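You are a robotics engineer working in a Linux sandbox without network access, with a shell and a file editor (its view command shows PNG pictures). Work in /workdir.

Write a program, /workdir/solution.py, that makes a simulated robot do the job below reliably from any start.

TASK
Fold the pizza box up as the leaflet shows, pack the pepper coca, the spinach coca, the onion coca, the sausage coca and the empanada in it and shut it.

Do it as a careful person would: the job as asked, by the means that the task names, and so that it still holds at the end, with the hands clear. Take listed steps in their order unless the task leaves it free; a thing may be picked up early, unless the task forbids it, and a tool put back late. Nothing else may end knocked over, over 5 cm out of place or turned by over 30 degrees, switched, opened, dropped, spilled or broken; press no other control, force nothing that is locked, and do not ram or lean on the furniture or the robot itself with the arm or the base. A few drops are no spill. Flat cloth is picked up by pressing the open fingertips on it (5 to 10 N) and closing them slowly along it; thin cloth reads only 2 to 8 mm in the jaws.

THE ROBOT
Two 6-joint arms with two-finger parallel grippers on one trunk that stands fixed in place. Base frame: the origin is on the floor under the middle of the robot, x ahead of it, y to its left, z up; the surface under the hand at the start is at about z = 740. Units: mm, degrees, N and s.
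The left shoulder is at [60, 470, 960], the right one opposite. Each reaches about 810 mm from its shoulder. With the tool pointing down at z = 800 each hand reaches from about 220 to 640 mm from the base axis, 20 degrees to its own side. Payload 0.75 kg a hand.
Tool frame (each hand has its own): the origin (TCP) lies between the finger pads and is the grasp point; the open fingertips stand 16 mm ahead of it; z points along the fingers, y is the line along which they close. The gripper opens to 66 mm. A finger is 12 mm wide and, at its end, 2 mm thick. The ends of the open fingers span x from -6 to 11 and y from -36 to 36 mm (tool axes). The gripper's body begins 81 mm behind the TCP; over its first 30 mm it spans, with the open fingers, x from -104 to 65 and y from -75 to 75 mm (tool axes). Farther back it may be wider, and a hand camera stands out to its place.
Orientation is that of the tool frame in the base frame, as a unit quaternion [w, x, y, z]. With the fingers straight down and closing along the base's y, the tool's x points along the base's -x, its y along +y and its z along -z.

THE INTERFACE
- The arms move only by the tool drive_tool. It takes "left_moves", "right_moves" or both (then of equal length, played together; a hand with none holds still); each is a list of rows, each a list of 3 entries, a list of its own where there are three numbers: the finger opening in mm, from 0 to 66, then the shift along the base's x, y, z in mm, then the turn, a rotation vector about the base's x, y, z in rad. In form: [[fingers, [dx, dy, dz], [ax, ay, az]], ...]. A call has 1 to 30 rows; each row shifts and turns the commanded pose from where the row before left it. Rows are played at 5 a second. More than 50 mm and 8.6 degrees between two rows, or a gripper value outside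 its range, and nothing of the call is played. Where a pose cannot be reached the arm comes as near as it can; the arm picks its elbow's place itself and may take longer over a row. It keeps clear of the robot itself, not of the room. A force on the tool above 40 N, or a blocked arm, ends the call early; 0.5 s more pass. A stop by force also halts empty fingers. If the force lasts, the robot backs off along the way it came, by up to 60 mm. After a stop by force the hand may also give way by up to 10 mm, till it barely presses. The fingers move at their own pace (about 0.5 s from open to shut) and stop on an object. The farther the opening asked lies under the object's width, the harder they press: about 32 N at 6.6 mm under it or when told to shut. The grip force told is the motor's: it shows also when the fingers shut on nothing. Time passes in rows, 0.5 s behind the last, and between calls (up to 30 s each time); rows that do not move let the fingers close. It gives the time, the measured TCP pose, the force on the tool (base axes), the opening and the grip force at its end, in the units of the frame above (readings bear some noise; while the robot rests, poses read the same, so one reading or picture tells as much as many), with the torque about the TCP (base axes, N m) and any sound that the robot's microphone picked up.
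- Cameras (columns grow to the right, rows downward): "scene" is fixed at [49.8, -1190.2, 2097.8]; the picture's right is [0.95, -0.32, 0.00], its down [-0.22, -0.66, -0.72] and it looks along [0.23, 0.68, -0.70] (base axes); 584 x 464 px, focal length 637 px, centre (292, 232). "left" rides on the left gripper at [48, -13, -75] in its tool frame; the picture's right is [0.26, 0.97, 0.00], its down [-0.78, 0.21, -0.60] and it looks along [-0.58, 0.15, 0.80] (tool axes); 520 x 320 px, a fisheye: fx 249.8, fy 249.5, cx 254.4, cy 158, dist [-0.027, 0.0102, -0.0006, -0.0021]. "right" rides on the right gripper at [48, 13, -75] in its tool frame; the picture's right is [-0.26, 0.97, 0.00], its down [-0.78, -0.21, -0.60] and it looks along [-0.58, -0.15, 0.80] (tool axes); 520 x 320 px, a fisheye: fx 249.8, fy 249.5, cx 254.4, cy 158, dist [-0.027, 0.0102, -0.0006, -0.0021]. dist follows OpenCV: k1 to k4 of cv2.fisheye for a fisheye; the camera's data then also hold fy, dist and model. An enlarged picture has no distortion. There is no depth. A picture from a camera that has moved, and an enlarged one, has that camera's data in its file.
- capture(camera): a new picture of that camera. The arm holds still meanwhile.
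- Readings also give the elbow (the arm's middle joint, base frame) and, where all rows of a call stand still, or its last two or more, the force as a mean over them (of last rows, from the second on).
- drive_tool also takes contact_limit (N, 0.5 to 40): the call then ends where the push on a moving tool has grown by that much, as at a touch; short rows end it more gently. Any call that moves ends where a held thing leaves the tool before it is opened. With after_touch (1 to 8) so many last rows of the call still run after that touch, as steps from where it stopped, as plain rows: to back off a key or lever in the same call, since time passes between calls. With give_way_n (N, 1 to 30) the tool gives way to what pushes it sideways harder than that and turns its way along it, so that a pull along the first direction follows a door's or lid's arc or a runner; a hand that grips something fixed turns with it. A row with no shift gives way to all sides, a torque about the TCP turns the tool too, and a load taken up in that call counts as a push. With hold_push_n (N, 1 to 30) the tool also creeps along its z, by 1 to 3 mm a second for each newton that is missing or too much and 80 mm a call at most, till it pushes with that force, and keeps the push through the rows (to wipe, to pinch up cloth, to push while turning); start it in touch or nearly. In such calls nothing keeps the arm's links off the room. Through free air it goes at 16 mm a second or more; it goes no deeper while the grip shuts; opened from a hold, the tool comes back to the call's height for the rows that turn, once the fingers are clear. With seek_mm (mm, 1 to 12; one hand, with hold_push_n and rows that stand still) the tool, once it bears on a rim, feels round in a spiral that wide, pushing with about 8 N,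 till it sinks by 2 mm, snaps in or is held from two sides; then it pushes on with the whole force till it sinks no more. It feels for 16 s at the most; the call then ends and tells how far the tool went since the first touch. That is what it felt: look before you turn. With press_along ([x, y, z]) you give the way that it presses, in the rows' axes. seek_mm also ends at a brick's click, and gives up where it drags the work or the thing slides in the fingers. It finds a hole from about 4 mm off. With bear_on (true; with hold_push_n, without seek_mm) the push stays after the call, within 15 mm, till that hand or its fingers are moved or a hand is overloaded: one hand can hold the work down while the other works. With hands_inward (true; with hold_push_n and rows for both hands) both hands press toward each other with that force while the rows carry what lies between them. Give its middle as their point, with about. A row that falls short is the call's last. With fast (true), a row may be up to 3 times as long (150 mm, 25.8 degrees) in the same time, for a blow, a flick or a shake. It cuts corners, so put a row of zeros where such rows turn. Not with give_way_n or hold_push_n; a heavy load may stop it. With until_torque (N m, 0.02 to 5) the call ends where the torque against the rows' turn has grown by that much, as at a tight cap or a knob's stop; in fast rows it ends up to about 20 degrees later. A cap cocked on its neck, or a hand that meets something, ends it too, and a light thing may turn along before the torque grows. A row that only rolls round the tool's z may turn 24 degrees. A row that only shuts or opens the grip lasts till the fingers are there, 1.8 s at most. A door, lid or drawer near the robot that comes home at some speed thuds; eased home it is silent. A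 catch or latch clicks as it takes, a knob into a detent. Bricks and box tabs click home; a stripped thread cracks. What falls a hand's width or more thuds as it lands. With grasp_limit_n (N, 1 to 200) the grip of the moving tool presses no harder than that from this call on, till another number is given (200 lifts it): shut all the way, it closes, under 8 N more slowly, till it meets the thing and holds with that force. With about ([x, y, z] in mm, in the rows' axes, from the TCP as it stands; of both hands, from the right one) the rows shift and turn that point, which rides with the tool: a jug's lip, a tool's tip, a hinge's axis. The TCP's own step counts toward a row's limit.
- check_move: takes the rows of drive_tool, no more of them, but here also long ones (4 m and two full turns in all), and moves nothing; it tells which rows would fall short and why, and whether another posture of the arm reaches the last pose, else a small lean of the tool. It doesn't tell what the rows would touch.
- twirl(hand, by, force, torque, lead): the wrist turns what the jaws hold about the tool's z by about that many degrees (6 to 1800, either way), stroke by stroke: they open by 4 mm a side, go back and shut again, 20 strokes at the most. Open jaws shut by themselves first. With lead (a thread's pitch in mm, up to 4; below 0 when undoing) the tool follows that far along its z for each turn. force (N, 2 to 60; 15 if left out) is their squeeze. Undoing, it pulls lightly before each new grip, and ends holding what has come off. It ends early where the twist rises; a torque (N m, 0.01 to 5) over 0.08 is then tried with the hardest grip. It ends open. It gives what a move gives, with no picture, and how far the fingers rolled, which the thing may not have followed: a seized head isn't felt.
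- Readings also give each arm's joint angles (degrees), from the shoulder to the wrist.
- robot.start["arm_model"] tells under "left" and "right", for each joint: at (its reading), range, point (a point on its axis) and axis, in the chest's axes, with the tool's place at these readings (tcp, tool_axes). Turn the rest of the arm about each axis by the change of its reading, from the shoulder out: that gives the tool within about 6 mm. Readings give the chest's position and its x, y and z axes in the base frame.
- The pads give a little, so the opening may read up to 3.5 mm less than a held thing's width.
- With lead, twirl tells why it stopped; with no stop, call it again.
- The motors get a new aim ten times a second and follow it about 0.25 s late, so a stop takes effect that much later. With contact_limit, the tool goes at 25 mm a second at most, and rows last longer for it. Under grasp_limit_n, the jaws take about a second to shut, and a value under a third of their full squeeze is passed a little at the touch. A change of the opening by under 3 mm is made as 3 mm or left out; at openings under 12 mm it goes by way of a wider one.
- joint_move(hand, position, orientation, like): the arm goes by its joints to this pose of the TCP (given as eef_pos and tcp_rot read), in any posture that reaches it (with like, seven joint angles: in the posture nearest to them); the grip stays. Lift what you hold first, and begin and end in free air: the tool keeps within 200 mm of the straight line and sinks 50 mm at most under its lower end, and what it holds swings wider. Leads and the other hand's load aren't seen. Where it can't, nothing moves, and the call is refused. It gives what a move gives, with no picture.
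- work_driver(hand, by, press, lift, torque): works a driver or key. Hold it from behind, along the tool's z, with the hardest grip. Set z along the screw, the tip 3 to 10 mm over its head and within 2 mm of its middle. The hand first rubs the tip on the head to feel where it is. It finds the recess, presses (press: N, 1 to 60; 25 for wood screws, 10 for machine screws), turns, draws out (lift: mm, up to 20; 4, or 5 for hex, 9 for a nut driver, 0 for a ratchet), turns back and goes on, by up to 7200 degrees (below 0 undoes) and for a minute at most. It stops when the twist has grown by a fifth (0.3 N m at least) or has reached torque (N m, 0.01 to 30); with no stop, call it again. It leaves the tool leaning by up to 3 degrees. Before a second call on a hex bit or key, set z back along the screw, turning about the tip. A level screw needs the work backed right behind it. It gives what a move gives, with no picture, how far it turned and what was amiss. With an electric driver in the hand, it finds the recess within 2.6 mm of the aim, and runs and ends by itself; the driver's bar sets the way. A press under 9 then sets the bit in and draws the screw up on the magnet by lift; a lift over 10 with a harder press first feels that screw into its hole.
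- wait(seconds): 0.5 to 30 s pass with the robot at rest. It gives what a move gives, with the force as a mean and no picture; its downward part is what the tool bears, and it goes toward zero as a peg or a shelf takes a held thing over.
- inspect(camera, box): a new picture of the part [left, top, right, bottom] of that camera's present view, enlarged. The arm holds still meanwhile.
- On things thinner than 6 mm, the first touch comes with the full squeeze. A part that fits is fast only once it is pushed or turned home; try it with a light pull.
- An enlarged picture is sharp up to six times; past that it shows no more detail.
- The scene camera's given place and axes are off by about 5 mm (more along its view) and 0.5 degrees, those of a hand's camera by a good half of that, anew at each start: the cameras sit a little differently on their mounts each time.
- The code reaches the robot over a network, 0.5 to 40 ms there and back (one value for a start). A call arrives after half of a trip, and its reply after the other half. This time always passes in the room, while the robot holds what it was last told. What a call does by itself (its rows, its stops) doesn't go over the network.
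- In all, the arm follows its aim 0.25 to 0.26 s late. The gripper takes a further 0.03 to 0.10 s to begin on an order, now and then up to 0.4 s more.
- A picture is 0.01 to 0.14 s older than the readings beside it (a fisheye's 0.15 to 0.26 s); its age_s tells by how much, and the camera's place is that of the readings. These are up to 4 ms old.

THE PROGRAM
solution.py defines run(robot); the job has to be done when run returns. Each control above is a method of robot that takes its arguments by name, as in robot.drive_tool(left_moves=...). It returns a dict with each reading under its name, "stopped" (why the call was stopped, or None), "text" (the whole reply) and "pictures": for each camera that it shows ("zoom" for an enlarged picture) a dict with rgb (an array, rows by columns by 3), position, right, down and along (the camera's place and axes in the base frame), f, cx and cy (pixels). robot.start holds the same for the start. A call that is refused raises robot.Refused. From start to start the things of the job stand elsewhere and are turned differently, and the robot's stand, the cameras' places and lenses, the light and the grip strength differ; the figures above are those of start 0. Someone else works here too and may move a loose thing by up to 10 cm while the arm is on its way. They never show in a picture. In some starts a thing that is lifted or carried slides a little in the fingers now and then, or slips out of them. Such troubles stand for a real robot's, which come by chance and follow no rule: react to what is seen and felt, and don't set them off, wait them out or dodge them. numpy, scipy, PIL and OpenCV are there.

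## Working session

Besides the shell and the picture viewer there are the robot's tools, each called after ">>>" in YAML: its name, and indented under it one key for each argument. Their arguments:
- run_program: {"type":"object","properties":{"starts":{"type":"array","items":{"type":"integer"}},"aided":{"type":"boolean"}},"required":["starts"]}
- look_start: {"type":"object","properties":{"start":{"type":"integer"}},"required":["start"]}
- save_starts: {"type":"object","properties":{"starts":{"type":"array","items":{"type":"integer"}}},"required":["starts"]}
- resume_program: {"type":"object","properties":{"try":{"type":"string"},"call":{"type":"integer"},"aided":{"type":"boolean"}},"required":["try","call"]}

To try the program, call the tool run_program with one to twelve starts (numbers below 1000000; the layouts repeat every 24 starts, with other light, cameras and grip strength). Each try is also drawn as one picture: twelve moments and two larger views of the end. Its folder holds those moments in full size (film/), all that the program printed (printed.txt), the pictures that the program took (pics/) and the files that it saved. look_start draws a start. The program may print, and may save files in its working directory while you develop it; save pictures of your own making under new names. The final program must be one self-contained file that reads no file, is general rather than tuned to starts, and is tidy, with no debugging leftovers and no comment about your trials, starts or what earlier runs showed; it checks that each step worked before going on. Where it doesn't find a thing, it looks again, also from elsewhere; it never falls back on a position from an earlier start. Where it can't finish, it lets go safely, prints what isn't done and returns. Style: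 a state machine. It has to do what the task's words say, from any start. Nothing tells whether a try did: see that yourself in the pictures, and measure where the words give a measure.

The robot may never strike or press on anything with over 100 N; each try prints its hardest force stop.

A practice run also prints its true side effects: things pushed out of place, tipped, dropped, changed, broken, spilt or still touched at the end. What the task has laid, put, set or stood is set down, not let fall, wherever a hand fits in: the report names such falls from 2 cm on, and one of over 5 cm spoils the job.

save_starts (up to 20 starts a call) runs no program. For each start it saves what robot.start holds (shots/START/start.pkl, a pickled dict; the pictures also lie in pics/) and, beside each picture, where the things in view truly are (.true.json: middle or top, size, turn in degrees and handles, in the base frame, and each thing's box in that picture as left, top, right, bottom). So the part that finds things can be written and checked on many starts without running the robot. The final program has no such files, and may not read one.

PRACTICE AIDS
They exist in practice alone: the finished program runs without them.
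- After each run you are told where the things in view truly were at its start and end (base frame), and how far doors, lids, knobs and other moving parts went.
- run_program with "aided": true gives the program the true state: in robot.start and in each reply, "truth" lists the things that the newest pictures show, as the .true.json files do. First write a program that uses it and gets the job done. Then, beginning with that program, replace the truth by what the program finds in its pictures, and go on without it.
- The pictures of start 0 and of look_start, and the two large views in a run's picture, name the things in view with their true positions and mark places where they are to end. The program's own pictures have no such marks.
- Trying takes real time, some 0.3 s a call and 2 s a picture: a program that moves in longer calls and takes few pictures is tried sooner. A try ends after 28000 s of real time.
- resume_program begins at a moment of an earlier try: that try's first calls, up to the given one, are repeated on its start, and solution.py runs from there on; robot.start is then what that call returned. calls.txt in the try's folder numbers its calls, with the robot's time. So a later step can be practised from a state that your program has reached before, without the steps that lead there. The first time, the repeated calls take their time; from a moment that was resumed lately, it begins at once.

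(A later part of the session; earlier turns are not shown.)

```bash
cd /workdir && cat dev/q8.py; python3 dev/q8.py 087_start25 636 690 2>&1 | cut -c1-200; sed -n 636,690p runs/087_start25/calls.txt | cut -c1-150
```

```text
exec(open('/workdir/dev/ld.py').read())
L,K=load(sys.argv[1]); a,b=int(sys.argv[2]),int(sys.argv[3]); prev={}
for l in L:
    if not a<=l['n']<=b: continue
    bx=l['truth'][0]; out=[]
    for n,t in l['foods'].items():
        p=placed(inverse(planar(bx[:3])),t['centre']); s=f"{n[:3]}{p.round().astype(int)} y{wrapped(2*(t['yaw']-bx[2]))/2:.0f} t{t['tilt']} z{t['foot_top_z']} {t['size']}"
        if s!=prev.get(n): out.append(s); prev[n]=s
    if out: print(l['n'],l['where'][:30],' | '.join(out).replace('  ',' '))
636 let_go:2398 pep[ 1 -30 13] y-90 t0 z[743.0, 763.0] [56.0, 46.0, 20.0] | spi[-59 -28 13] y0 t0 z[743.0, 763.0] [56.0, 46.0, 20.0] | oni[ 52 -29 13] y-1 t0 z[743.0, 763.0] [56.0, 46.0, 20.0] | sau[-
647 take:2330 sau[-118 397  20] y-45 t0 z[750.0, 770.0] [56.0, 46.0, 20.0]
649 carry:2358 sau[-117 397  64] y-44 t0 z[793.0, 814.0] [56.0, 46.0, 20.0]
650 bring_over:2352<carry sau[-49 287 14] y3 t1 z[743.0, 764.0] [56.0, 46.0, 20.0]
663 take:2328 sau[-49 287 13] y3 t1 z[743.0, 764.0] [56.0, 46.0, 20.0]
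664 take:2330 sau[-49 287 13] y2 t0 z[743.0, 764.0] [56.0, 46.0, 20.0]
665 take:2333 sau[-49 288 13] y2 t0 z[743.0, 764.0] [56.0, 46.0, 20.0]
667 carry:2358 sau[-48 290 57] y2 t1 z[786.0, 807.0] [56.0, 46.0, 20.0]
668 bring_over:2352<carry sau[-12 187 142] y64 t3 z[870.0, 894.0] [56.0, 46.0, 20.0]
669 bring_over:2352<carry sau[ 27 59 142] y-73 t3 z[870.0, 893.0] [56.0, 46.0, 20.0]
670 bring_over:2352<carry sau[32 42 84] y89 t2 z[813.0, 835.0] [56.0, 46.0, 20.0]
672 bring_over:2352<carry sau[ 34 37 157] y89 t1 z[886.0, 907.0] [56.0, 46.0, 20.0]
674 put_back:2389 sau[ 35 37 175] y-90 t1 z[904.0, 925.0] [56.0, 46.0, 20.0]
675 bring_over:2352<put_back sau[ -7 164 182] y46 t2 z[911.0, 933.0] [56.0, 46.0, 20.0]
676 bring_over:2352<put_back sau[-50 288 186] y3 t3 z[914.0, 937.0] [56.0, 46.0, 20.0]
677 bring_over:2352<put_back sau[-48 291 69] y2 t3 z[798.0, 821.0] [56.0, 46.0, 20.0]
678 put_back:2391 sau[-46 288 17] y3 t1 z[747.0, 768.0] [56.0, 46.0, 20.0]
679 let_go:2396<put_back sau[-46 288 13] y3 t1 z[743.0, 764.0] [56.0, 46.0, 20.0]
636 1624.3 s drive_tool
637 1624.3 s capture
638 1624.6 s capture
639 1632.1 s drive_tool
640 1633.2 s drive_tool
641 1638.9 s drive_tool
642 1638.9 s capture
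643 1641.2 s drive_tool
644 1641.2 s capture
645 1643.3 s drive_tool
646 1644.6 s drive_tool
647 1647.3 s drive_tool
648 1648.2 s drive_tool
649 1649.5 s drive_tool
650 1653.2 s drive_tool
651 1654.3 s drive_tool
652 1655.8 s drive_tool
653 1659.8 s drive_tool
654 1659.8 s capture
655 1663.0 s drive_tool
656 1663.0 s capture
657 1671.2 s drive_tool
658 1671.9 s drive_tool
659 1671.9 s capture
660 1674.4 s drive_tool
661 1674.4 s capture
662 1676.5 s drive_tool
663 1678.0 s drive_tool
664 1681.4 s drive_tool
665 1682.8 s drive_tool
666 1683.7 s drive_tool
667 1685.0 s drive_tool
668 1691.5 s drive_tool
669 1698.0 s drive_tool
670 1700.1 s drive_tool
671 1700.1 s capture
672 1702.9 s drive_tool
673 1703.0 s capture
674 1705.5 s drive_tool
675 1712.0 s drive_tool
676 1718.6 s drive_tool
677 1720.3 s drive_tool
678 1722.6 s drive_tool
679 1724.0 s drive_tool
680 1725.7 s drive_tool
681 1726.6 s drive_tool
682 1727.5 s drive_tool
683 1729.0 s drive_tool
684 1734.5 s drive_tool
685 1734.5 s capture
686 1738.6 s drive_tool
687 1738.6 s capture
688 1743.0 s drive_tool
```

```bash
cd /workdir && ls runs/087_start25 runs/087_start25/pics | tail -40; python3 dev/tr.py 087_start25 636 690 BW,L,LF | cut -c1-200
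```

```text
660_left.json
660_left.png
662_left.json
662_left.png
664_right.json
664_right.png
666_right.json
666_right.png
668_left.json
668_left.png
671_left.json
671_left.png
673_left.json
673_left.png
681_left.json
681_left.png
689_left.json
689_left.png
690_left.json
690_left.png
695_right.json
695_right.png
697_right.json
697_right.png
707_right.json
707_right.png
709_right.json
709_right.png
712_right.json
712_right.png
714_right.json
714_right.png
724_right.json
724_right.png
726_right.json
726_right.png
739_right.json
739_right.png
741_right.json
741_right.png
636 let_go:2398 t1624 box 383 26 174 BW=19
643 aim_at_food:2321 t1641 box 383 26 174 BW=19 L=-1 LF=57 |r [-119 392 57] miss[0 0 0] ff[0 0 0] F[-2 0 3] w66 G0
645 aim_at_food:2321 t1643 box 383 26 174 BW=19 L=-1 LF=57 |r [-122 393 38] miss[0 0 0] ff[0 0 0] F[0 -1 3] w66 G0
646 take:2328 t1645 box 383 26 174 BW=19 L=-1 LF=57 |r [-123 393 17] miss[1 0 -2] ff[0 0 0] F[-2 -1 4] w66 G0
647 take:2330 t1647 box 383 26 174 BW=19 L=-1 LF=57 |r [-121 393 15] miss[-1 0 0] ff[0 0 0] F[-1 -1 3] w40 G2
648 take:2333 t1648 box 383 26 174 BW=19 L=-1 LF=57 |r [-121 393 15] miss[-1 0 0] ff[0 0 0] F[-1 0 4] w40 G3
649 carry:2358 t1650 box 383 26 174 BW=19 L=-1 LF=57 |r [-120 393 59] miss[-2 0 2] ff[0 0 0] F[0 0 -5] w40 G2
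650 bring_over:2352 t1653 box 383 26 174 BW=4 L=-5 LF=52
651 let_go:2452 t1654 box 383 26 174 BW=4 L=-5 LF=52
652 let_go:2453 t1656 box 383 26 174 BW=4 L=-5 LF=52
660 aim_at_food:2321 t1674 box 383 26 174 BW=4 L=-5 LF=52 |r [-51 286 46] miss[0 0 0] ff[0 0 0] F[-2 -1 2] w66 G0
662 aim_at_food:2321 t1676 box 383 26 174 BW=4 L=-5 LF=52 |r [-49 287 30] miss[0 0 0] ff[0 0 0] F[-1 -1 4] w66 G0
663 take:2328 t1678 box 383 26 174 BW=4 L=-5 LF=26 |r [-51 286 7] miss[0 1 -1] ff[0 0 0] F[3 2 7] w66 G0
664 take:2330 t1681 box 383 26 174 BW=2 L=-3 LF=44 |r [-52 286 5] miss[2 0 1] ff[0 0 0] F[1 0 3] w38 G8
665 take:2333 t1683 box 383 26 174 BW=2 L=-3 LF=44 |r [-52 287 5] miss[1 0 1] ff[0 0 0] F[2 3 3] w39 G5
666 take:2333 t1684 box 383 26 174 BW=2 L=-3 LF=44 |r [-52 287 5] miss[1 0 1] ff[0 0 0] F[2 1 4] w39 G4
667 carry:2358 t1685 box 383 26 174 BW=4 L=-3 LF=44 |r [-49 288 48] miss[-1 -1 3] ff[0 0 0] F[1 1 -5] w39 G4
668 bring_over:2352 t1692 box 383 26 174 BW=4 L=-3 LF=44
669 bring_over:2352 t1698 box 383 26 174 BW=4
670 bring_over:2352 t1700 box 383 26 174 BW=4
672 bring_over:2352 t1703 box 383 26 174 BW=4
674 put_back:2389 t1706 box 383 26 174 BW=4
675 bring_over:2352 t1712 box 383 26 174 BW=4 L=-3 LF=44
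676 bring_over:2352 t1719 box 383 26 174 BW=4 L=-3 LF=44
677 bring_over:2352 t1720 box 383 26 174 BW=4 L=-3 LF=44 |r [-50 289 60] miss[0 0 0] ff[0 0 0] F[0 0 3] w39 G4
678 put_back:2391 t1723 box 383 26 174 BW=3 L=-3 LF=44 |r [-49 286 8] miss[-2 1 0] ff[0 0 0] F[4 3 2] w39 G4
679 let_go:2396 t1724 box 383 26 174 BW=2 L=-3 LF=44 |r [-49 285 8] miss[-1 1 1] ff[0 0 0] F[4 4 2] w54 G0
680 let_go:2397 t1726 box 383 26 174 BW=2 L=-3 LF=44
681 let_go:2398 t1727 box 383 26 174 BW=2 L=-3 LF=44
682 let_go:2452 t1728 box 383 26 174 BW=2 L=-3 LF=44
683 let_go:2453 t1729 box 383 26 174 BW=2 L=-3 LF=44
```

```bash
cd /workdir && grep -H "STOP\|EXC\|STUCK" runs/08[5-7]*/say.txt | sed 's/  */ /g;s/runs\///;s/say.txt://' | cut -c1-150
```

```text
085_start10/456 STOP call:1174 row 2 (right): at 40 N (the read
085_start10/492 EXC the box is not where it was
085_start10/504 EXC the box is not where it was
085_start15/38 STOP call:1174 row 2 (left): at 40 N (the readi
085_start15/56 STOP call:1174 row 2 (left): at 40 N (the readi
085_start15/520 STUCK rolling the front did not work in 6 tries
085_start17/528 STUCK rolling the front did not work in 6 tries
085_start2/43 STOP call:1174 row 1 (left): at 40 N (the readi
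085_start2/214 EXC the box is not where it was
085_start2/493 STUCK rolling the front did not work in 6 tries
085_start22/63 STOP call:1174 row 2 (left): at 40 N (the readi
085_start22/98 STOP call:1174 row 2 (right): at 40 N (the read
085_start22/109 EXC the box is not where it was
085_start22/118 EXC the box is not where it was
085_start22/127 EXC the box is not where it was
085_start22/136 EXC the box is not where it was
085_start22/146 EXC the box is not where it was
085_start22/171 STOP call:1174<bend_over row 5 (left): at 40 N (the readi
085_start22/196 STOP call:1174<bend_over row 4 (left): at 40 N (the readi
085_start22/210 STUCK folding the right side did not work in 7 tries
085_start23/160 STOP call:1174 row 18 (left): the arm was blocke
085_start23/171 EXC the box is not where it was
085_start23/180 EXC the box is not where it was
085_start23/189 EXC the box is not where it was
085_start23/482 STUCK rolling the front did not work in 6 tries
085_start6/209 EXC the box is not where it was
085_start6/539 EXC the box is not where it was
085_start6/554 EXC the box is not where it was
085_start7/110 STOP call:1174 row 2 (right): at 44 N (the read
085_start7/502 STUCK rolling the front did not work in 6 tries
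085_start9/516 STOP call:1174 row 2 (right): at 41 N (the read
086_start26/323 STOP roll:1995 row 2 (left): the held thing left
086_start27/65 STOP row 1 (left): at 40 N (the readi
086_start27/99 STOP row 2 (left): at 40 N (the readi
086_start27/114 STOP row 2 (left): at 40 N (the readi
086_start27/432 STOP row 2 (right): at 42 N (the read
086_start27/473 STOP row 2 (right): at 40 N (the read
086_start31/49 STOP row 1 (left): at 40 N (the readi
086_start31/69 STOP row 2 (left): at 40 N (the readi
086_start31/218 STOP row 17 (left): the arm was blocke
086_start31/359 EXC the box is not where it was
086_start31/649 EXC the onion coca is not where it was
086_start32/290 STOP roll:1995 row 2 (left): the held thing left
086_start32/460 STOP row 1 (right): at 40 N (the read
086_start36/232 STOP row 18 (left): the arm was blocke
086_start36/397 STOP roll:1995 row 21 (left): the held thing lef
086_start36/515 STUCK rolling the front did not work in 6 tries
086_start37/37 STOP row 1 (left): at 40 N (the readi
086_start37/52 STOP row 2 (left): at 40 N (the readi
086_start37/565 STUCK rolling the front did not work in 6 tries
086_start41/354 STOP row 2 (right): at 42 N (the read
086_start43/44 STOP row 2 (right): at 40 N (the read
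086_start43/449 STOP row 2 (right): at 40 N (the read
086_start44/378 STOP row 1 (right): at 40 N (the read
086_start44/401 STOP row 1 (right): at 40 N (the read
086_start44/422 STOP row 2 (right): at 40 N (the read
086_start44/493 STOP row 2 (right): at 40 N (the read
086_start44/545 STOP row 2 (right): at 40 N (the read
086_start44/551 STUCK lifting the left lid wing did not work in 10 tries
086_start46/233 STOP row 17 (left): the arm was blocke
086_start46/328 STOP raise_wall:1970 row 4 (left): at 40 N (the readi
086_start46/385 STOP roll:1995 row 30 (left): the held thing lef
086_start46/386 STOP roll:1995 row 3 (left): the held thing left
086_start46/456 STOP row 2 (right): at 40 N (the read
086_start46/526 STOP row 2 (right): at 40 N (the read
086_start46/551 STOP row 1 (right): at 40 N (the read
086_start46/610 STUCK lifting the left lid wing did not work in 10 tries
086_start47/538 STUCK rolling the front did not work in 6 tries
087_start25/650 STOP bring_over:2352<carry row 12 (right): the held thing le
087_start25/681 EXC the box is not where it was
087_start25/687 STUCK there is no place for packing the sausage coca
087_start28/635 EXC the box is not where it was
087_start29/302 STOP roll:2022 row 2 (left): the held thing left
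087_start33/37 STOP row 1 (left): at 40 N (the readi
087_start35/38 STOP row 2 (left): at 40 N (the readi
087_start35/58 STOP row 2 (left): at 40 N (the readi
087_start39/371 STOP row 2 (right): at 40 N (the read
087_start40/642 STUCK there is no place for packing the empanada
087_start45/60 STOP row 2 (left): at 40 N (the readi
087_start45/338 STOP row 1 (right): at 40 N (the read
087_start46/55 STOP row 2 (right): at 40 N (the read
087_start46/89 STOP row 2 (right): the held thing lef
087_start46/369 STOP row 1 (right): at 40 N (the read
087_start46/412 STOP row 1 (right): at 40 N (the read
087_start46/428 STOP row 1 (right): at 40 N (the read
```

```bash
cd /workdir && cat src/f_rig.py; sed -n 1,140p src/g_skills.py
```

```text
# ---------------------------------------------------------------- the robot

class Rig:
    """Both arms with their cameras, and what is known of the box and the room."""
    MOST_ROWS, ROW_SHIFT, ROW_TURN = 30, 49.0, 8.5

    def __init__(self, robot):
        self.robot, self.reply = robot, robot.start
        self.tracker, self.room = Tracker(), Room()
        self.arms = Arm(self, "left"), Arm(self, "right")
        self.foods, self.packed, self.set_down = {}, {}, set()
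        self.clicks = 0

    @property
    def box(self):
        return planar(self.tracker.place)

    @property
    def angles(self):
        return self.tracker.angles

    @property
    def is_locked(self):
        return self.clicks >= len(TABS)

    def assume_moved(self, way, mm, degrees):
        """The box has gone some way, given in its own frame."""
        self.tracker.assume_place(np.r_[placed(self.box, np.r_[way[:2], 0])[:2], self.tracker.place[2] + way[2]], mm, degrees)

    def call(self, control, **arguments):
        try:
            self.reply = control(**arguments)
        except self.robot.Refused as refusal:
            raise Stopped(str(refusal)) from refusal
        self.clicks += self.reply.get("heard", "").count("click")

    # ---- moving

    def move(self, ways, pace=30, spin=6, free=False, late=False, laden=False, **options):
        """Play each arm's steps together.

        free: the move ends in free air. late: the fingers keep time with the arm, which lags a row.
        laden: a thing leaving the fingers ends the move.
        """
        plans = {arm: arm.plan(steps, pace, spin) for arm, steps in ways.items()}
        count = max(map(len, plans.values())) + free + late
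        for arm, plan in plans.items():
            plan += plan[-1:] * (count - len(plan))
            if late:
                plan[:] = [state._replace(width=before.width) for state, before in zip(plan, [arm.drive] + plan)]
        done = false_alarms = 0
        while done < count:
            rows, reached = self.rows(plans, done)
            self.call(self.robot.drive_tool, **{f"{arm.name}_moves": rows[arm] for arm in plans}, **options)
            why = self.reply["stopped"]
            if why:
                for arm in self.arms:
                    plans.setdefault(arm, [arm.drive] * count)
                    arm.take_stop()
                false_alarms += 1
                if laden or "held thing" not in why or false_alarms > 3:
                    raise Stopped(why)
                row = re.search(r"row (\d+)", why)
                done = reached[min(int(row.group(1)), len(reached)) - 1] if row else done
                continue
            done = reached[-1] + 1
            for arm, plan in plans.items():
                arm.drive = plan[done - 1]
                if any(key.startswith(f"{arm.name} hand out") for key in self.reply):
                    arm.take_shortfall()
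        if free:
            for arm in ways:
                arm.learn_bias()

    def rows(self, plans, first):
        """As many rows as one call takes, and for each the state that it leads to."""
        rows, reached = {arm: [] for arm in plans}, []
        last = {arm: arm.drive.command for arm in plans}
        for k in range(first, max(map(len, plans.values()))):
            ways = {arm: difference(plan[k].command, last[arm]) for arm, plan in plans.items()}
            parts = int(max(max(length(w[:3]) / self.ROW_SHIFT, length(w[3:]) / self.ROW_TURN) for w in ways.values())) + 1
            if len(reached) + parts > self.MOST_ROWS:
                break
            for arm, way in ways.items():
                rows[arm] += [[plans[arm][k].width, list(way[:3] / parts), list(np.radians(way[3:]) / parts)]] * parts
                last[arm] = plans[arm][k].command
            reached += [k] * parts
        return rows, reached

    def wait(self, seconds):
        while seconds >= 0.5:
            self.call(self.robot.wait, seconds=float(min(seconds, 30)))
            seconds -= 30

    def safe_height(self, between=None):
        """How high the tool clears the box, anywhere or on the straight way between two poses."""
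        card = placed(self.box, np.vstack([card_points(angles) for angles in self.tracker.possible_angles()]))
        if between:
            card = card[cKDTree(np.linspace(*between, 20)[:, :2, 3]).query(card[:, :2])[0] < 130]
        return card[:, 2].max(initial=TABLE + 30) + FINGERTIP + 30

    def fly(self, arm, goal, width=OPEN):
        self.make_way({arm: goal})
        arm.glide(*arm.route(goal, width, self.safe_height()))

    def make_way(self, goals):
        """Park each idle arm that is in the way of the other one."""
        for arm, goal in goals.items():
            if not arm.other.holding:
                route = arm.cloud([step.pose for step in arm.route(goal, OPEN, self.safe_height())])
                if cKDTree(route).query(arm.other.cloud([arm.other.aim]), distance_upper_bound=60)[0].min() < 50:
                    self.park(arm.other)

    def park(self, *arms):
        away = [arm for arm in arms if length(difference(arm.aim, arm.parking)) > 30]
        if away:
            self.move({arm: arm.route(arm.parking, OPEN, self.safe_height()) for arm in away}, 45, 8, free=True)

    # ---- looking

    def picture(self, arm):
        picture = Picture(self.robot.capture(camera=arm.name)["pictures"][arm.name], arm)
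        if arm.width > 30:
            self.tracker.fit_fingers(picture)
        parts = hand_parts(arm.pose, arm.width)[:2] + arm.other.linkage.parts(arm.other.pose, arm.other.width)
        picture.hide(self.tracker.camera(picture), parts)
        return picture

    def look(self, arm):
        """Update the box from where this hand is. Tells whether the picture agrees with what is known."""
        return self.tracker.fit_box(self.picture(arm))

    def vantages(self, target):
        """Hands and poses from which a point is well seen, the handiest first."""
        for arm in sorted(self.arms, key=lambda arm: length(target - arm.linkage.shoulder)):
            out = arm.outward(target)
            views = (pose(target + [-60, 50 * arm.side, 230], DOWN), pose(target - 110 * out + 170 * Z, arm.natural(target)),
                     pose(target + [-130, 150 * arm.side, 280], DOWN))
            for view in views:
                view[2, 3] = max(view[2, 3], self.safe_height())
                if self.comfort(arm, view[None]) > 0.3:
                    yield arm, view

    def comfort(self, arm, paths):
        """How well an arm can play each path, in its joints and clear of the room."""
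        ease = np.array(arm.ease(paths))
        likely = ease > 0
        ease[likely] = np.minimum(ease[likely], self.room.ease(paths[likely]))
        return ease

    def look_for_foods(self, arm, around, reach=190):
        """Take note of the foods that this hand sees round a point: those that are well packed, and the others."""
        picture = self.picture(arm)
        for name, food in find_foods(picture, self.tracker.camera(picture), around, reach).items():
            if self.is_well_packed(food):
                self.accept(food)
            elif food.score > (SURE if name in self.packed else self.foods[name].score if name in self.foods else 0):
                self.packed.pop(name, None)
                self.foods[name] = food

    def is_well_packed(self, food):
        place = self.in_tray(food)
        return (food.name in self.set_down and place is not None and clearance(place) > -2
                and all(length((place - other)[:2]) > 42 for other in self.packed_but(food.name)))

    def accept(self, food):
        self.foods.pop(food.name, None)
        self.packed[food.name] = self.in_tray(food)

    def packed_but(self, name):
        return [place for other, place in self.packed.items() if other != name]

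    def in_tray(self, food):
        """Where a food lies in the box's frame, if it lies within the walls."""
        u, v, _ = placed(inverse(self.box), food.pose[:3, 3])
        return np.array([u, v, food.place[2] - self.tracker.place[2]]) if abs(u) < 95 and abs(v) < 85 else None

    def inspect(self, creases=(), within=1.5, first=None):
        """Look at the box, if given with one hand from where it is, until its place and these creases are known well."""
        poses = panel_poses(self.angles)
        middles = [placed(poses[name], PANEL_POINTS[name].mean(0)) for name in creases]
        views = list(self.vantages(placed(self.box, np.mean(middles + [Y * 30], 0) * [1, 1, 0])))
        for arm, view in ([(first, None)] if first else []) + views:
            if view is not None:
                self.fly(arm, view)
            if not self.look(arm):
                self.tracker.loosen(max(15, self.tracker.place_doubt[0]), 5)
            elif self.tracker.knows(creases, within):
                return True
        return False


# ---------------------------------------------------------------- moves on the box

Way = namedtuple("Way", "merit arm settings path")


class Skill:
    """A move that can be made in several ways, each given by a few tool poses in the box's frame."""
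    ENOUGH, WIDTH, BERTH = 1.2, OPEN, 20

    def __init__(self, rig, angles=None):
        self.rig, self.tracker = rig, rig.tracker
        self.angles = rig.angles if angles is None else angles
        self.way, self.arm, self.helpers, self.raises = None, None, [], []

    def ways(self):
        """Each way's drawback, followed by its settings."""
        raise NotImplementedError

    def setup(self, *settings):
        raise NotImplementedError

    def outline(self):
        """The poses that the hand must be able to take, in their order."""
        raise NotImplementedError

    def firm_spots(self):
        """The points that the hand presses on, which need the table under them."""
        return [np.zeros(3)]

    # ---- planning

    @cached_property
    def table(self):
        """The settings, drawbacks, outlines and firm spots of all ways."""
        rows = []
        for drawback, *settings in self.ways():
            self.setup(*settings)
            rows.append((settings, drawback, self.outline(), self.firm_spots()))
        settings, *columns = zip(*rows) if rows else ([], [], np.zeros((0, 1, 4, 4)), np.zeros((0, 1, 3)))
        return (settings, *map(np.array, columns))

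    @cached_property
    def rising_card(self):
        """The card's corners on their way up."""
        return np.vstack([np.zeros((0, 3))] + [card_corners({**self.angles, name: angle})
                                               for name in self.raises for angle in (30, 90)])

    def ratings(self, arm, boxes):
        """How comfortable each way is for an arm, with the box at each of these poses."""
        *_, paths, spots = self.table
        firm = (placed(boxes[:, None], spots)[..., 0].min(-1) - Room.FIRM_FROM) / 5 + 1
        free = (Room.stand_gap(boxes, self.rising_card)[:, None] - 4) / 10
        return np.minimum(self.rig.comfort(arm, boxes[:, None, None] @ paths), np.minimum(firm, free))

    def best_comfort(self, arm, boxes):
        parts = np.array_split(boxes, len(boxes) * len(self.table[0]) // 20000 + 1)
        return np.concatenate([self.ratings(arm, part).max(1, initial=-9) for part in parts])

    def comfort(self, boxes):
        """How comfortable the best way is, the other hand's part included."""
        best = np.full(len(boxes), -9.0)
        for arm in self.rig.arms:
            comfort = self.best_comfort(arm, boxes)
            for helper in self.helpers:
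                likely = comfort > np.maximum(best, 0)
                comfort[likely] = np.minimum(comfort[likely], helper.best_comfort(arm.other, boxes[likely]))
            best = np.maximum(best, comfort)
        return best

    def ranked(self, arms, box):
        """The ways that can be played, the best first."""
        found = [Way(min(comfort, self.ENOUGH) - drawback * np.clip(comfort, 0.3, 1), arm, settings, box @ path) for arm in arms
                 for comfort, settings, drawback, path in zip(self.ratings(arm, box[None])[0], *self.table[:3]) if comfort > 0]
        return sorted(found, key=lambda way: -way.merit)

    def adopt(self, way):
        self.way, self.arm = way, way.arm
        self.setup(*way.settings)

    def swept(self, ways):
        """The room that an arm needs for each of its ways, coming and going included."""
        paths = np.array([way.path for way in ways])
        return ways[0].arm.cloud(np.concatenate([paths, pose(70 * Z) @ paths[:, [0, -1]]], 1), self.WIDTH)

    def choose(self, box, variety=0):
        """Settle on a good way that leaves the other hand room for its part. Tells whether there is one."""
        options = []
        for arm in self.rig.arms:
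            ways = self.ranked([arm], box)
            for way in ways[:4] + ways[4::len(ways) // 8 + 1]:
                self.adopt(way)
                parts = [helper.beside(self, box) for helper in self.helpers]
                if all(parts):
                    options.append((way.merit + sum(part.merit for part in parts) / 2, way, parts))
        options.sort(key=lambda option: -option[0])
        good = [option for option in options if option[0] > options[0][0] - 0.5]
        if good:
            _, way, parts = good[variety % len(good)]
            for skill, part in zip([self] + self.helpers, [way] + parts):
                skill.adopt(part)
        return bool(good)

    def beside(self, main, box):
        """The other hand's best way that keeps clear of a move, if there is one."""
        taken, ways, best = cKDTree(self.taken_by(main, box)), self.ranked([main.arm.other], box), None
        while ways and not (best and best.merit >= ways[0].merit):
            some, ways = ways[:40], ways[40:]
            for way, gap in zip(some, taken.query(self.swept(some)[:, ::3], distance_upper_bound=50)[0].min(1)):
                merit = way.merit + (min(gap, 50) - 50) / 15
                if gap > self.BERTH and not (best and best.merit >= merit):
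                    best = way._replace(merit=merit)
        return best

    def taken_by(self, main, box):
        return main.swept([main.way])[0]

    # ---- playing

    @property
    def lookout(self):
        """The hand that has a good view of the work when the move is over."""
        return self.arm

    def step(self, T=None, width=None, force=None):
        """A step given in the box's frame."""
        box = self.rig.box
        return Step(None if T is None else box @ T, width, None if force is None else box[:3, :3] @ force)

    def tip(self, y=0.0, x=2.5):
        """Where a spot of the fingertips' plane is, in the box's frame."""
        return placed(inverse(self.rig.box) @ self.arm.pose, [x, y, FINGERTIP])

    def fly(self, T, width=None):
        self.rig.fly(self.arm, self.rig.box @ T, self.WIDTH if width is None else width)

    def sight(self, T, width=None):
        """Hover at a pose and take a close look at the box."""
        self.fly(T, width)
```

```bash
cd /workdir && sed -n 140,330p src/g_skills.py
```

```text
        self.fly(T, width)
        self.tracker.loosen(2.5, 1)
        if not self.rig.look(self.arm):
            raise Stopped("the box is not where it was")

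    def hover(self, T, width=None):
        """Come to rest at a pose in free air."""
        self.arm.glide(self.step(T, width), pace=15)
        if length(difference(self.arm.aim, self.rig.box @ T)[:3]) > 2:
            self.arm.glide(self.step(T), pace=15)

    def lift_off(self):
        lift_off(self.rig, self.arm)


class Hold(Skill):
    """Press the box to the table with both fingertips, on card that lies flat, while it stays or moves some way."""

    def __init__(self, rig, spots, travel=np.zeros(3), angles=None):
        super().__init__(rig, angles)
        self.spots, self.travel = spots, travel

    def ways(self):
        raised = card_points(self.angles)
        raised = cKDTree(np.vstack([raised[raised[:, 2] > 9], Z * 1e3]))
        fingers = np.vstack(hand_parts(np.eye(4), self.WIDTH)[:2])
        for spot, heading, tipped in product(self.spots, range(0, 360, 30), (8, 22, 36)):
            self.setup(spot, heading, tipped)
            if raised.query(placed(self.pressing, fingers), distance_upper_bound=12)[0].min() > 9:
                yield tipped / 70 + length(spot - self.spots[0]) / 250, spot, heading, tipped

    def setup(self, spot, heading, tipped):
        self.spot = np.r_[spot, THICKNESS]
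        self.pressing = tip_at(self.spot, leaning(turn(Z, heading)[:, 0], tipped), x=7.0)

    def outline(self):
        return [self.pressing] + [planar(self.travel, 0) @ self.pressing] * bool(self.travel.any())

    def firm_spots(self):
        return [self.spot, placed(planar(self.travel, 0), self.spot)]

    def take(self):
        touch_down(self.rig, {self.arm: self.rig.box @ self.pressing}, 9)
        self.arm.move(Step(force=self.arm.push_for(29, 22)), STILL)


def touch_down(rig, goals, force):
    """Bring open fingertips down on the card and press."""
    rig.make_way(goals)
    rig.move({arm: arm.route(shifted(T, 20 * Z), OPEN, rig.safe_height()) for arm, T in goals.items()}, 45, 8, free=True)
    rig.move({arm: [Step(shifted(T, 10 * Z)), Step(shifted(T, 5 * Z)), Step(shifted(T, 2 * Z)), Step(T), Step(force=-force * Z), STILL]
              for arm, T in goals.items()}, 12)
    for arm in goals:
        arm.holding = True


def lift_off(rig, *arms):
    for arm in arms:
        arm.holding = False
    rig.move({arm: [RELAX, Step(shifted(arm.aim, 12 * Z)), Step(shifted(arm.aim, 80 * Z))] for arm in arms}, 35, free=True)


class Drag:
    """Slide the flat blank some way, given in its own frame, with a fingertip of each hand on it."""
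    FORCE = 9.0
    SPOTS = grid((0, -55, 55), (0, -50, 50, 180, 230, 275, -120))

    def __init__(self, rig, travel):
        self.rig, self.travel, self.holds = rig, travel, []

    def choose(self, box):
        hold = Hold(self.rig, self.SPOTS, self.travel)
        options = [{tuple(way.settings[0]): way for way in hold.ranked([arm], box)[::-1]}.values() for arm in self.rig.arms]

        def merit(pair):
            apart = (box[:2, :2] @ (pair[0].settings[0] - pair[1].settings[0]))[1]
            return min(way.merit for way in pair) + min(apart, 360) / 120

        for pair in sorted(product(*options), key=merit, reverse=True)[:12]:
            if cKDTree(hold.swept(pair[:1])[0]).query(hold.swept(pair[1:])[0])[0].min() > 35:
                self.holds = [Hold(self.rig, self.SPOTS, self.travel) for _ in pair]
                for hold, way in zip(self.holds, pair):
                    hold.adopt(way)
                return True
        return False

    def run(self):
        rig, box, down = self.rig, self.rig.box, -self.FORCE * Z
        slides = {hold: placed(box @ planar(self.travel, 0), hold.spot) - placed(box, hold.spot) for hold in self.holds}
        shares = np.linspace(0, 1, int(max(map(length, slides.values())) / 8) + 3)[1:]
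        arms = [hold.arm for hold in self.holds]
        touch_down(rig, {hold.arm: box @ hold.pressing for hold in self.holds}, self.FORCE)
        rig.assume_moved(self.travel, 10, 3)
        rig.move({hold.arm: [Step(box @ planar(self.travel * share, 0) @ hold.pressing, None,
                                  down + capped(slides[hold] / 2, self.FORCE / 2)) for share in shares] + [STILL]
                  for hold in self.holds})
        for _ in range(4):
            if max(length(arm.miss()[:2]) for arm in arms) < 2.5:
                break
            rig.move({arm: [Step(force=arm.force_to_arrive(2, 12)), STILL] for arm in arms})
        rig.move({arm: [Step(force=down)] for arm in arms})
        lift_off(rig, *arms)


class Grip(Skill):
    """Pinch a side wall from above, to hold the box, or to carry it some way and leave that side upright."""
    WIDTH, DEPTH, UPRIGHT, AT_STOP = 30.0, 23.0, 89.5, 92.5

    def __init__(self, rig, spots, travel=np.zeros(3), angles=None, sides=SIDES):
        super().__init__(rig, angles)
        self.spots, self.travel, self.sides = spots, travel, sides

    def ways(self):
        for name, v, flip, tipped in product(self.sides, self.spots, (1, -1), (0, -10, 10, -20, 20)):
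            if self.angles[name] > 70:
                yield abs(tipped) / 60 + abs(v - self.spots[0]) / 100, name, v, flip, tipped

    def setup(self, name, v, flip, tipped):
        up = PANELS[name].out
        self.name = name
        self.pinch = tip_at(PANELS[name].crease + up * (WALL - self.DEPTH) + Y * v,
                            attitude(Y * sin(tipped) - up * cos(tipped), Z * flip))

    def at(self, angle=None):
        return panel_poses({self.name: self.angles[self.name] if angle is None else angle})[self.name] @ self.pinch

    def outline(self):
        return [planar(self.travel * share, 0) @ self.at() for share in (0, 0.5, 1)]

    def take(self):
        self.sight(backed(self.at(), 85), 40)
        self.angles = self.rig.angles
        self.hover(backed(self.at(), self.DEPTH + 12), self.WIDTH)
        self.arm.move(self.step(self.at()), pace=12)
        self.arm.move(Step(width=0), STILL, grasp_limit_n=200)
        self.arm.holding = True
        if not 0.8 < self.arm.width < 7:
            raise Stopped("the side wall is not in the fingers")

    def stand_at(self, angle):
        self.arm.move(self.step(self.at()), Step(force=-8 * Z), self.step(self.at(angle), None, -14 * Z), pace=12)
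        self.tracker.assume_angle(self.name, angle - 1, 2)

    def sway(self, shares):
        """Steps that lean the upright side out (-1) or in (1), wherever the box has slid to."""
        slid = (inverse(self.rig.box) @ self.arm.pose - self.at(self.UPRIGHT))[:3, 3] * [1, 1, 0]
        return [self.step(shifted(self.at(self.UPRIGHT + 2.5 * share), slid), None, -3 * share * PANELS[self.name].out - 14 * Z)
                for share in shares]

    def let_go(self):
        self.arm.holding = False
        self.arm.glide(RELAX, Step(width=24), STILL, Step(backed(self.arm.aim, 30)), Step(backed(self.arm.aim, 90), 40), pace=30)

    def run(self):
        self.rig.park(self.arm.other)
        self.take()
        count = int(max(length(self.travel[:2]) / 12, abs(self.travel[2]) / 3)) + 2 * self.travel.any()
        steps = [self.step(planar(self.travel * share, 3) @ self.at()) for share in np.linspace(0, 1, count)]
        self.rig.assume_moved(self.travel, 5, 3)
        self.arm.move(*steps, self.step(self.at()), STILL, pace=14)
        self.stand_at(self.AT_STOP)
        self.let_go()


# ---------------------------------------------------------------- sides, ears, wings and flap

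class FlapSkill(Skill):
    """A move on a side, a wing or the flap while the panel that it hangs on lies flat."""
    LEEWAY = {**dict.fromkeys(SIDES, 65), **dict.fromkeys(WINGS, 25), FLAP: 55}

    def __init__(self, rig, name, angles=None):
        super().__init__(rig, angles)
        self.name, self.panel, self.raises = name, PANELS[name], [name]
        self.out, self.axis = self.panel.out, np.cross(self.panel.out, Z)
        self.span = ((self.panel.outline - self.panel.crease[:2]) @ self.out[:2]).max()

    def ways(self):
        for along, heading, tipped in product((0, -0.5, 0.5, -1, 1), (1, -1), (6, 12, 18)):
            yield tipped / 40 + abs(along) / 5, along, heading, tipped

    def setup(self, along, heading, tipped):
        """The fingers close across the crease and lean a little along it, so that one corner of each tip leads."""
        self.hinge = self.panel.crease + self.axis * along * self.LEEWAY[self.name]
        R = leaning(self.axis * heading, tipped)
        self.outer = np.sign(R[:, 1] @ self.out)
        self.upright = turn(Z, -6 * np.sign(np.cross(Z, R[:, 0]) @ self.out)) @ R

    def finger_at(self, point, tilt, width, finger):
        """The pose with the outer (1) or the inner (-1) fingertip at a point, tilted the way the card folds."""
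        return tip_at(point, turn(self.axis, tilt) @ self.upright, finger * self.outer * width / 2, 7.5)
```

```bash
cd /workdir && cat dev/shim.py dev/ld.py; sed 's/  */ /g;s/\[ /[/g' runs/087_start40/say.txt | cut -c1-190 | tail -14
```

```text
# ======== development shim
import pickle as _pk, sys as _sys, time as _time, traceback as _tb, copy as _copy
np.set_printoptions(precision=1, suppress=True, linewidth=200)
_LOG = []; _MARKS = {}; _LOOKS = []; _TXT = []; _G = {'n': 0, 'T': {}, 'fresh': set()}
RESUME = None; UNTIL = None; PATCH = None; _T0 = _time.time()
def _short(n): return ''.join(w[0] for w in n.split()).upper().replace('LW', 'W') if n != 'lid' else 'L'
def _where():
    f = _sys._getframe(2); out = []
    while f:
        n = f.f_code.co_name
        if n[0] not in '_<' and n not in ('move', 'glide', 'run', 'step', 'call'): out.append(f'{n}:{f.f_lineno}' if not out else n)
        if n == 'run': break
        f = f.f_back
    return '<'.join(out[:3])
def say(*a): _TXT.append(f"{_G['n']} " + ' '.join(map(str, a)))
def _truth():
    T = _G['T']; b = T.get('pizza box')
    return (np.r_[b['centre'][:2], b['yaw'], b['tilt']] if b else None), {n: t['now'] for n, t in T.items() if 'now' in t}, set(_G['fresh'])
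class _Robot:
    def __init__(s, r): s.r = r; s.start = r.start; s.Refused = r.Refused; s._note(r.start)
    def _note(s, r):
        tr = r.get('truth') or []
        for t in tr: _G['T'][t['name'].replace('pizza box ', '')] = t
        _G['fresh'] = {t['name'].replace('pizza box ', '') for t in tr}
    def __getattr__(s, name):
        def _call(**kw):
            w = _where(); _G['n'] += 1; t0 = _time.time(); r = getattr(s.r, name)(**kw); dt = _time.time() - t0; s._note(r); rig = _G['job'].rig
            if r.get('stopped'): say('STOP', w, re.sub('stopped in|the force on the tool passed its limit| hand', '', r['stopped'])[:34])
            if r.get('heard'): say('HEARD', w, r['heard'])
            for k in r:
                if ' hand out' in k: say('SHORT', w, k[:5], str(r[k])[-60:])
            _LOG.append(dict(n=_G['n'], dt=dt, what=name, where=w, r={k: v for k, v in r.items() if k not in ('pictures', 'truth', 'text')}, truth=_truth(), x=rig.tracker.x.copy(),
                             foods={n: t for n, t in _G['T'].items() if n in _G['fresh'] and ('coca' in n or n == 'empanada')}))
            return r
        return _call
_move = Rig.move
def _move2(s, ways, *a, **k):
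    try: return _move(s, ways, *a, **k)
    finally: _LOG[-1]['drive'] = {a.name: tuple(a.drive) for a in ways}
Rig.move = _move2
_fit = Tracker.fit_box
def _fit2(s, p):
    x0, P0, g0 = s.x.copy(), s.P.copy(), s.guesses; t = _time.process_time(); ok = _fit(s, p)
    if p.arm: _LOOKS.append(dict(n=p.n, arm=p.arm.name, joints=p.joints, mount=p.mount, clear=np.packbits(p.clear), x0=x0, P0=P0, g0=g0, x=s.x.copy(), sd=np.sqrt(np.diag(s.P)), ok=ok, truth=_truth(), t=_time.process_time() - t, where=_where()))
    if not ok: say('NOFIT', p.n, _where())
    return ok
Tracker.fit_box = _fit2
_sth = Tracker.second_thought
def _sth2(s, f):
    o = _sth(s, f)
    if o is not f: say('2ND', ' '.join(f"{_short(m)}:{a:.0f}>{b:.0f}({_truth()[1].get(m, 0):.0f})" for m, a, b in zip(CREASES, f.x[39:], o.x[39:]) if abs(a - b) > 3))
    return o
Tracker.second_thought = _sth2
_pinit = Picture.__init__
def _pinit2(s, *a, **k): _pinit(s, *a, **k); s.n = _G['n']
Picture.__init__ = _pinit2
def _state(job):
    rig = job.rig
    return dict(room=dict(rig.room.__dict__)) | _copy.deepcopy(dict(x=rig.tracker.x, P=rig.tracker.P, guesses=rig.tracker.guesses, arms=[(tuple(a.drive), a.bias) for a in rig.arms], T=_G['T'], food=({n: tuple(f) for n, f in rig.foods.items()}, rig.packed, rig.set_down, rig.clicks),
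        job={k: v for k, v in job.__dict__.items() if k not in ('rig', 'tracker', 'trouble') and not callable(v)}, reply={k: v for k, v in rig.reply.items() if k not in ('pictures',)}))
_step = Job.step
def _step2(s, state):
    _MARKS[_G['n']] = (state, _state(s))
    if UNTIL and UNTIL(s, state): return None
    try: nxt = _step(s, state)
    except Stopped as e: 'stopped in' in str(e) or say('EXC', str(e)[:60]); raise
    except Stuck as e: say('STUCK', str(e)); raise
    b, A, fresh = _truth(); E = s.rig.angles; D = s.tracker.doubts; old = _G.get('E', {}); _G['E'] = E
    txt = ' '.join(f"{_short(n)}={E[n]:.0f}" + (f"~{D[n]:.0f}" if D[n] > 2 else '') + (f"({A[n]:.0f})" if n in A and abs(A[n] - E[n]) > 1.5 else '') for n in E
                   if abs(E[n] - old.get(n, 0)) > 1.5 or n in fresh and abs(A[n] - E[n]) > 3)
    err = '' if b is None or abs(wrapped(s.tracker.place - b[:3])).max() < 3 else f' err{wrapped(s.tracker.place - b[:3]).round().astype(int)}'
    say(f"{state}>{nxt}", *s.tracker.place.round().astype(int), txt + err)
    return nxt
Job.step = _step2
def run(robot):
    t0 = _time.time(); r = _Robot(robot); job = _G['job'] = Job(r); state = 'survey'
    try:
        if robot.start.get('time', 0) > 0.5:
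            _MARKS.update({k: v for k, v in _pk.load(open(f'/workdir/runs/{RESUME[0]}/marks.pkl', 'rb')).items() if k <= RESUME[1]}); state, m = _MARKS[RESUME[1]]; m = _copy.deepcopy(m); _G['n'] = RESUME[1]
            rig = job.rig; rig.tracker.x, rig.tracker.P, rig.tracker.guesses, rig.reply = m['x'], m['P'], m.get('guesses', ()), m['reply']; rig.room.__dict__.update(m['room']); job.__dict__.update(m['job']); _G['T'] = {**m['T'], **_G['T']}; _G['E'] = rig.angles
            F, rig.packed, rig.set_down, rig.clicks = m['food']; rig.foods = {n: Food(*f) for n, f in F.items()}
            for a, (d, b) in zip(rig.arms, m['arms']): a.drive, a.bias = Drive(*d), b
            if len(RESUME) > 2: state = RESUME[2]
        if PATCH: PATCH(job)
        job.run(state)
    except Exception: say('CRASH', ' '.join(f'{f.name}:{f.lineno}' for f in _tb.extract_tb(_sys.exc_info()[2])[-3:]), repr(_sys.exc_info()[1])[:200])
    say(f'end {_time.strftime("%H:%M")} real {_time.time() - t0:.0f}s cpu {_time.process_time():.0f}s sim {job.rig.reply["time"]:.0f}s')
    _pk.dump((_LOG, _LOOKS), open('log.pkl', 'wb')); _pk.dump(_MARKS, open('marks.pkl', 'wb')); open('say.txt', 'w').write('\n'.join(_TXT) + '\n'); print(' ' * 1700)
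def _layout():
    import json
    c = np.array(_G['T']['pizza box']['centre'][:2])
    return min(range(24), key=lambda s: min(length(c - t['centre'][:2]) for t in json.load(open(f'/workdir/shots/{s}/pics/000_scene.true.json'))['things'] if t['name'] == 'pizza box'))
import pickle,glob,json,sys,time
exec(''.join(open(f).read() for f in sorted(glob.glob('/workdir/src/*.py'))))
np.set_printoptions(precision=1,suppress=True,linewidth=200)
def rdir(r): return f'/workdir/runs/{r}' if glob.glob(f'/workdir/runs/{r}') else sorted(glob.glob(f'/workdir/runs/{r}*'))[-1] if not r.startswith('/') else r
def load(r): return pickle.load(open(rdir(r)+'/log.pkl','rb'))
def fake_rig(reply):
    class R: start=reply
    return Rig(R)
def short(n): return ''.join(w[0] for w in n.split()).upper().replace('LW','W') if n!='lid' else 'L'
def picfiles(r): return sorted(glob.glob(rdir(r)+'/pics/*.png'))
def picdata(f):
    d=json.load(open(f[:-4]+'.json')); d=d.get('camera',d) if isinstance(d.get('camera'),dict) else d; d['rgb']=cv2.imread(f)[...,::-1].copy(); return d
def pictures(r):
    "all looks of a run as (record, Picture); also the pictures that were not fitted, by file"
    L,K=load(r); rig=fake_rig(pickle.load(open('/workdir/shots/0/start.pkl','rb'))); out=[]
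    F=[(f,np.array(json.load(open(f[:-4]+'.json'))['position'])) for f in picfiles(r)]
    for k in K:
        arm=rig.arms[k['arm']=='right']; pos=(arm.linkage.pose(k['joints'])@k['mount'])[:3,3]
        c=[f for f,p in F if length(p-pos)<.06 and k['arm'] in f[-10:]]
        if not c: continue
        f=min(c,key=lambda f:abs(int(f.split('/')[-1].split('_')[0])-k['n']*1.2)); p=Picture(picdata(f),arm); p.joints,p.mount=k['joints'],k['mount']; p.clear=np.unpackbits(k['clear']).reshape(p.clear.shape); p.file=f; out.append((k,p))
    return out
def overlay(p,tr,scale=1):
    im=p.rgb[...,::-1].copy(); im[p.clear==0]//=2; cam=inverse(planar(tr.place))@tr.camera(p); im=cv2.resize(im,None,fx=scale,fy=scale,interpolation=cv2.INTER_CUBIC)
    pts,ac,ix=SOLID.edges(tr.angles,cam[:3,3],p.pixel); px=p.project(placed(inverse(cam),pts)); e,f=p.find_edges(unit(pts-cam[:3,3])@cam[:3,:3],ac@cam[:3,:3],2)
    for q,ok,s in zip(px,f&(abs(e)<1.1),p.shows(px)):
        if s: cv2.circle(im,tuple(np.rint(((q+.5)*scale-.5)*16).astype(int)),12,(0,255,0) if ok else (0,0,255),-1,cv2.LINE_AA,4)
    return im
def tracker_at(x,P=None):
    t=Tracker(); t.x=x.copy()
    if P is not None: t.P=P.copy()
    return t
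def mont(ims,cols,f='/workdir/view/m.png'):
    ims=list(ims); ims+=[ims[0]*0]*(-len(ims)%cols); cv2.imwrite(f,np.vstack([np.hstack(ims[i:i+cols]) for i in range(0,len(ims),cols)]))
def captures(r,first=0):
    "(log entry, Picture, camera, rig) for each capture of a run"
    L,K=load(r); rig=fake_rig(pickle.load(open('/workdir/shots/0/start.pkl','rb'))); F=[f for f in picfiles(r) if not f.split('/')[-1].startswith('000')]
    C=[l for l in L if l['what']=='capture']; F=F[-len(C):]; i=0; foods={}
    for l in L:
        if 'left_eef_pos' in l['r']: rig.reply=l['r']
        if l['what']!='capture': continue
        f=F[i]; i+=1
        if l['n']<first: continue
        rig.tracker.x=l['x'].copy(); arm=rig.arms['right' in f[-10:]]; p=Picture(picdata(f),arm); p.file=f; cam=rig.tracker.camera(p)
        p.hide(cam,hand_parts(arm.pose,arm.width)[:2]); yield l,p,cam,rig
525 fold_flap>fold_flap 408 97 177 LF=62
525 fold_flap>raise_lid 408 97 177 
543 raise_lid>raise_lid 405 101 178 WT=57~4(81) IW=88~13(98) BW=21
543 raise_lid>pack 405 101 178 WT=57~4(81) IW=88~13(98)
543 pack>find_foods 405 101 178 WT=57~4(81) IW=88~13(98)
549 find_foods>pack 405 101 178 WT=57~4(81) IW=88~13(98)
561 pack>pack 359 41 180 WT=57~4(81) IW=88~13(98)
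581 pack>pack 358 41 180 WT=58~4(81) IW=32~5(98)
601 pack>pack 359 42 180 WT=58~4(81) IW=32~5(98) err[0 4 0]
621 pack>pack 359 41 180 WT=58~4(81) IW=32~5(98) err[0 3 0]
642 pack>pack 358 39 181 WT=58~4(81) IW=32~5(98)
642 STUCK there is no place for packing the empanada
645 give_up>None 358 39 181 WT=58~4(81)
645 end 00:21 real 2550s cpu 72s sim 1539s
```

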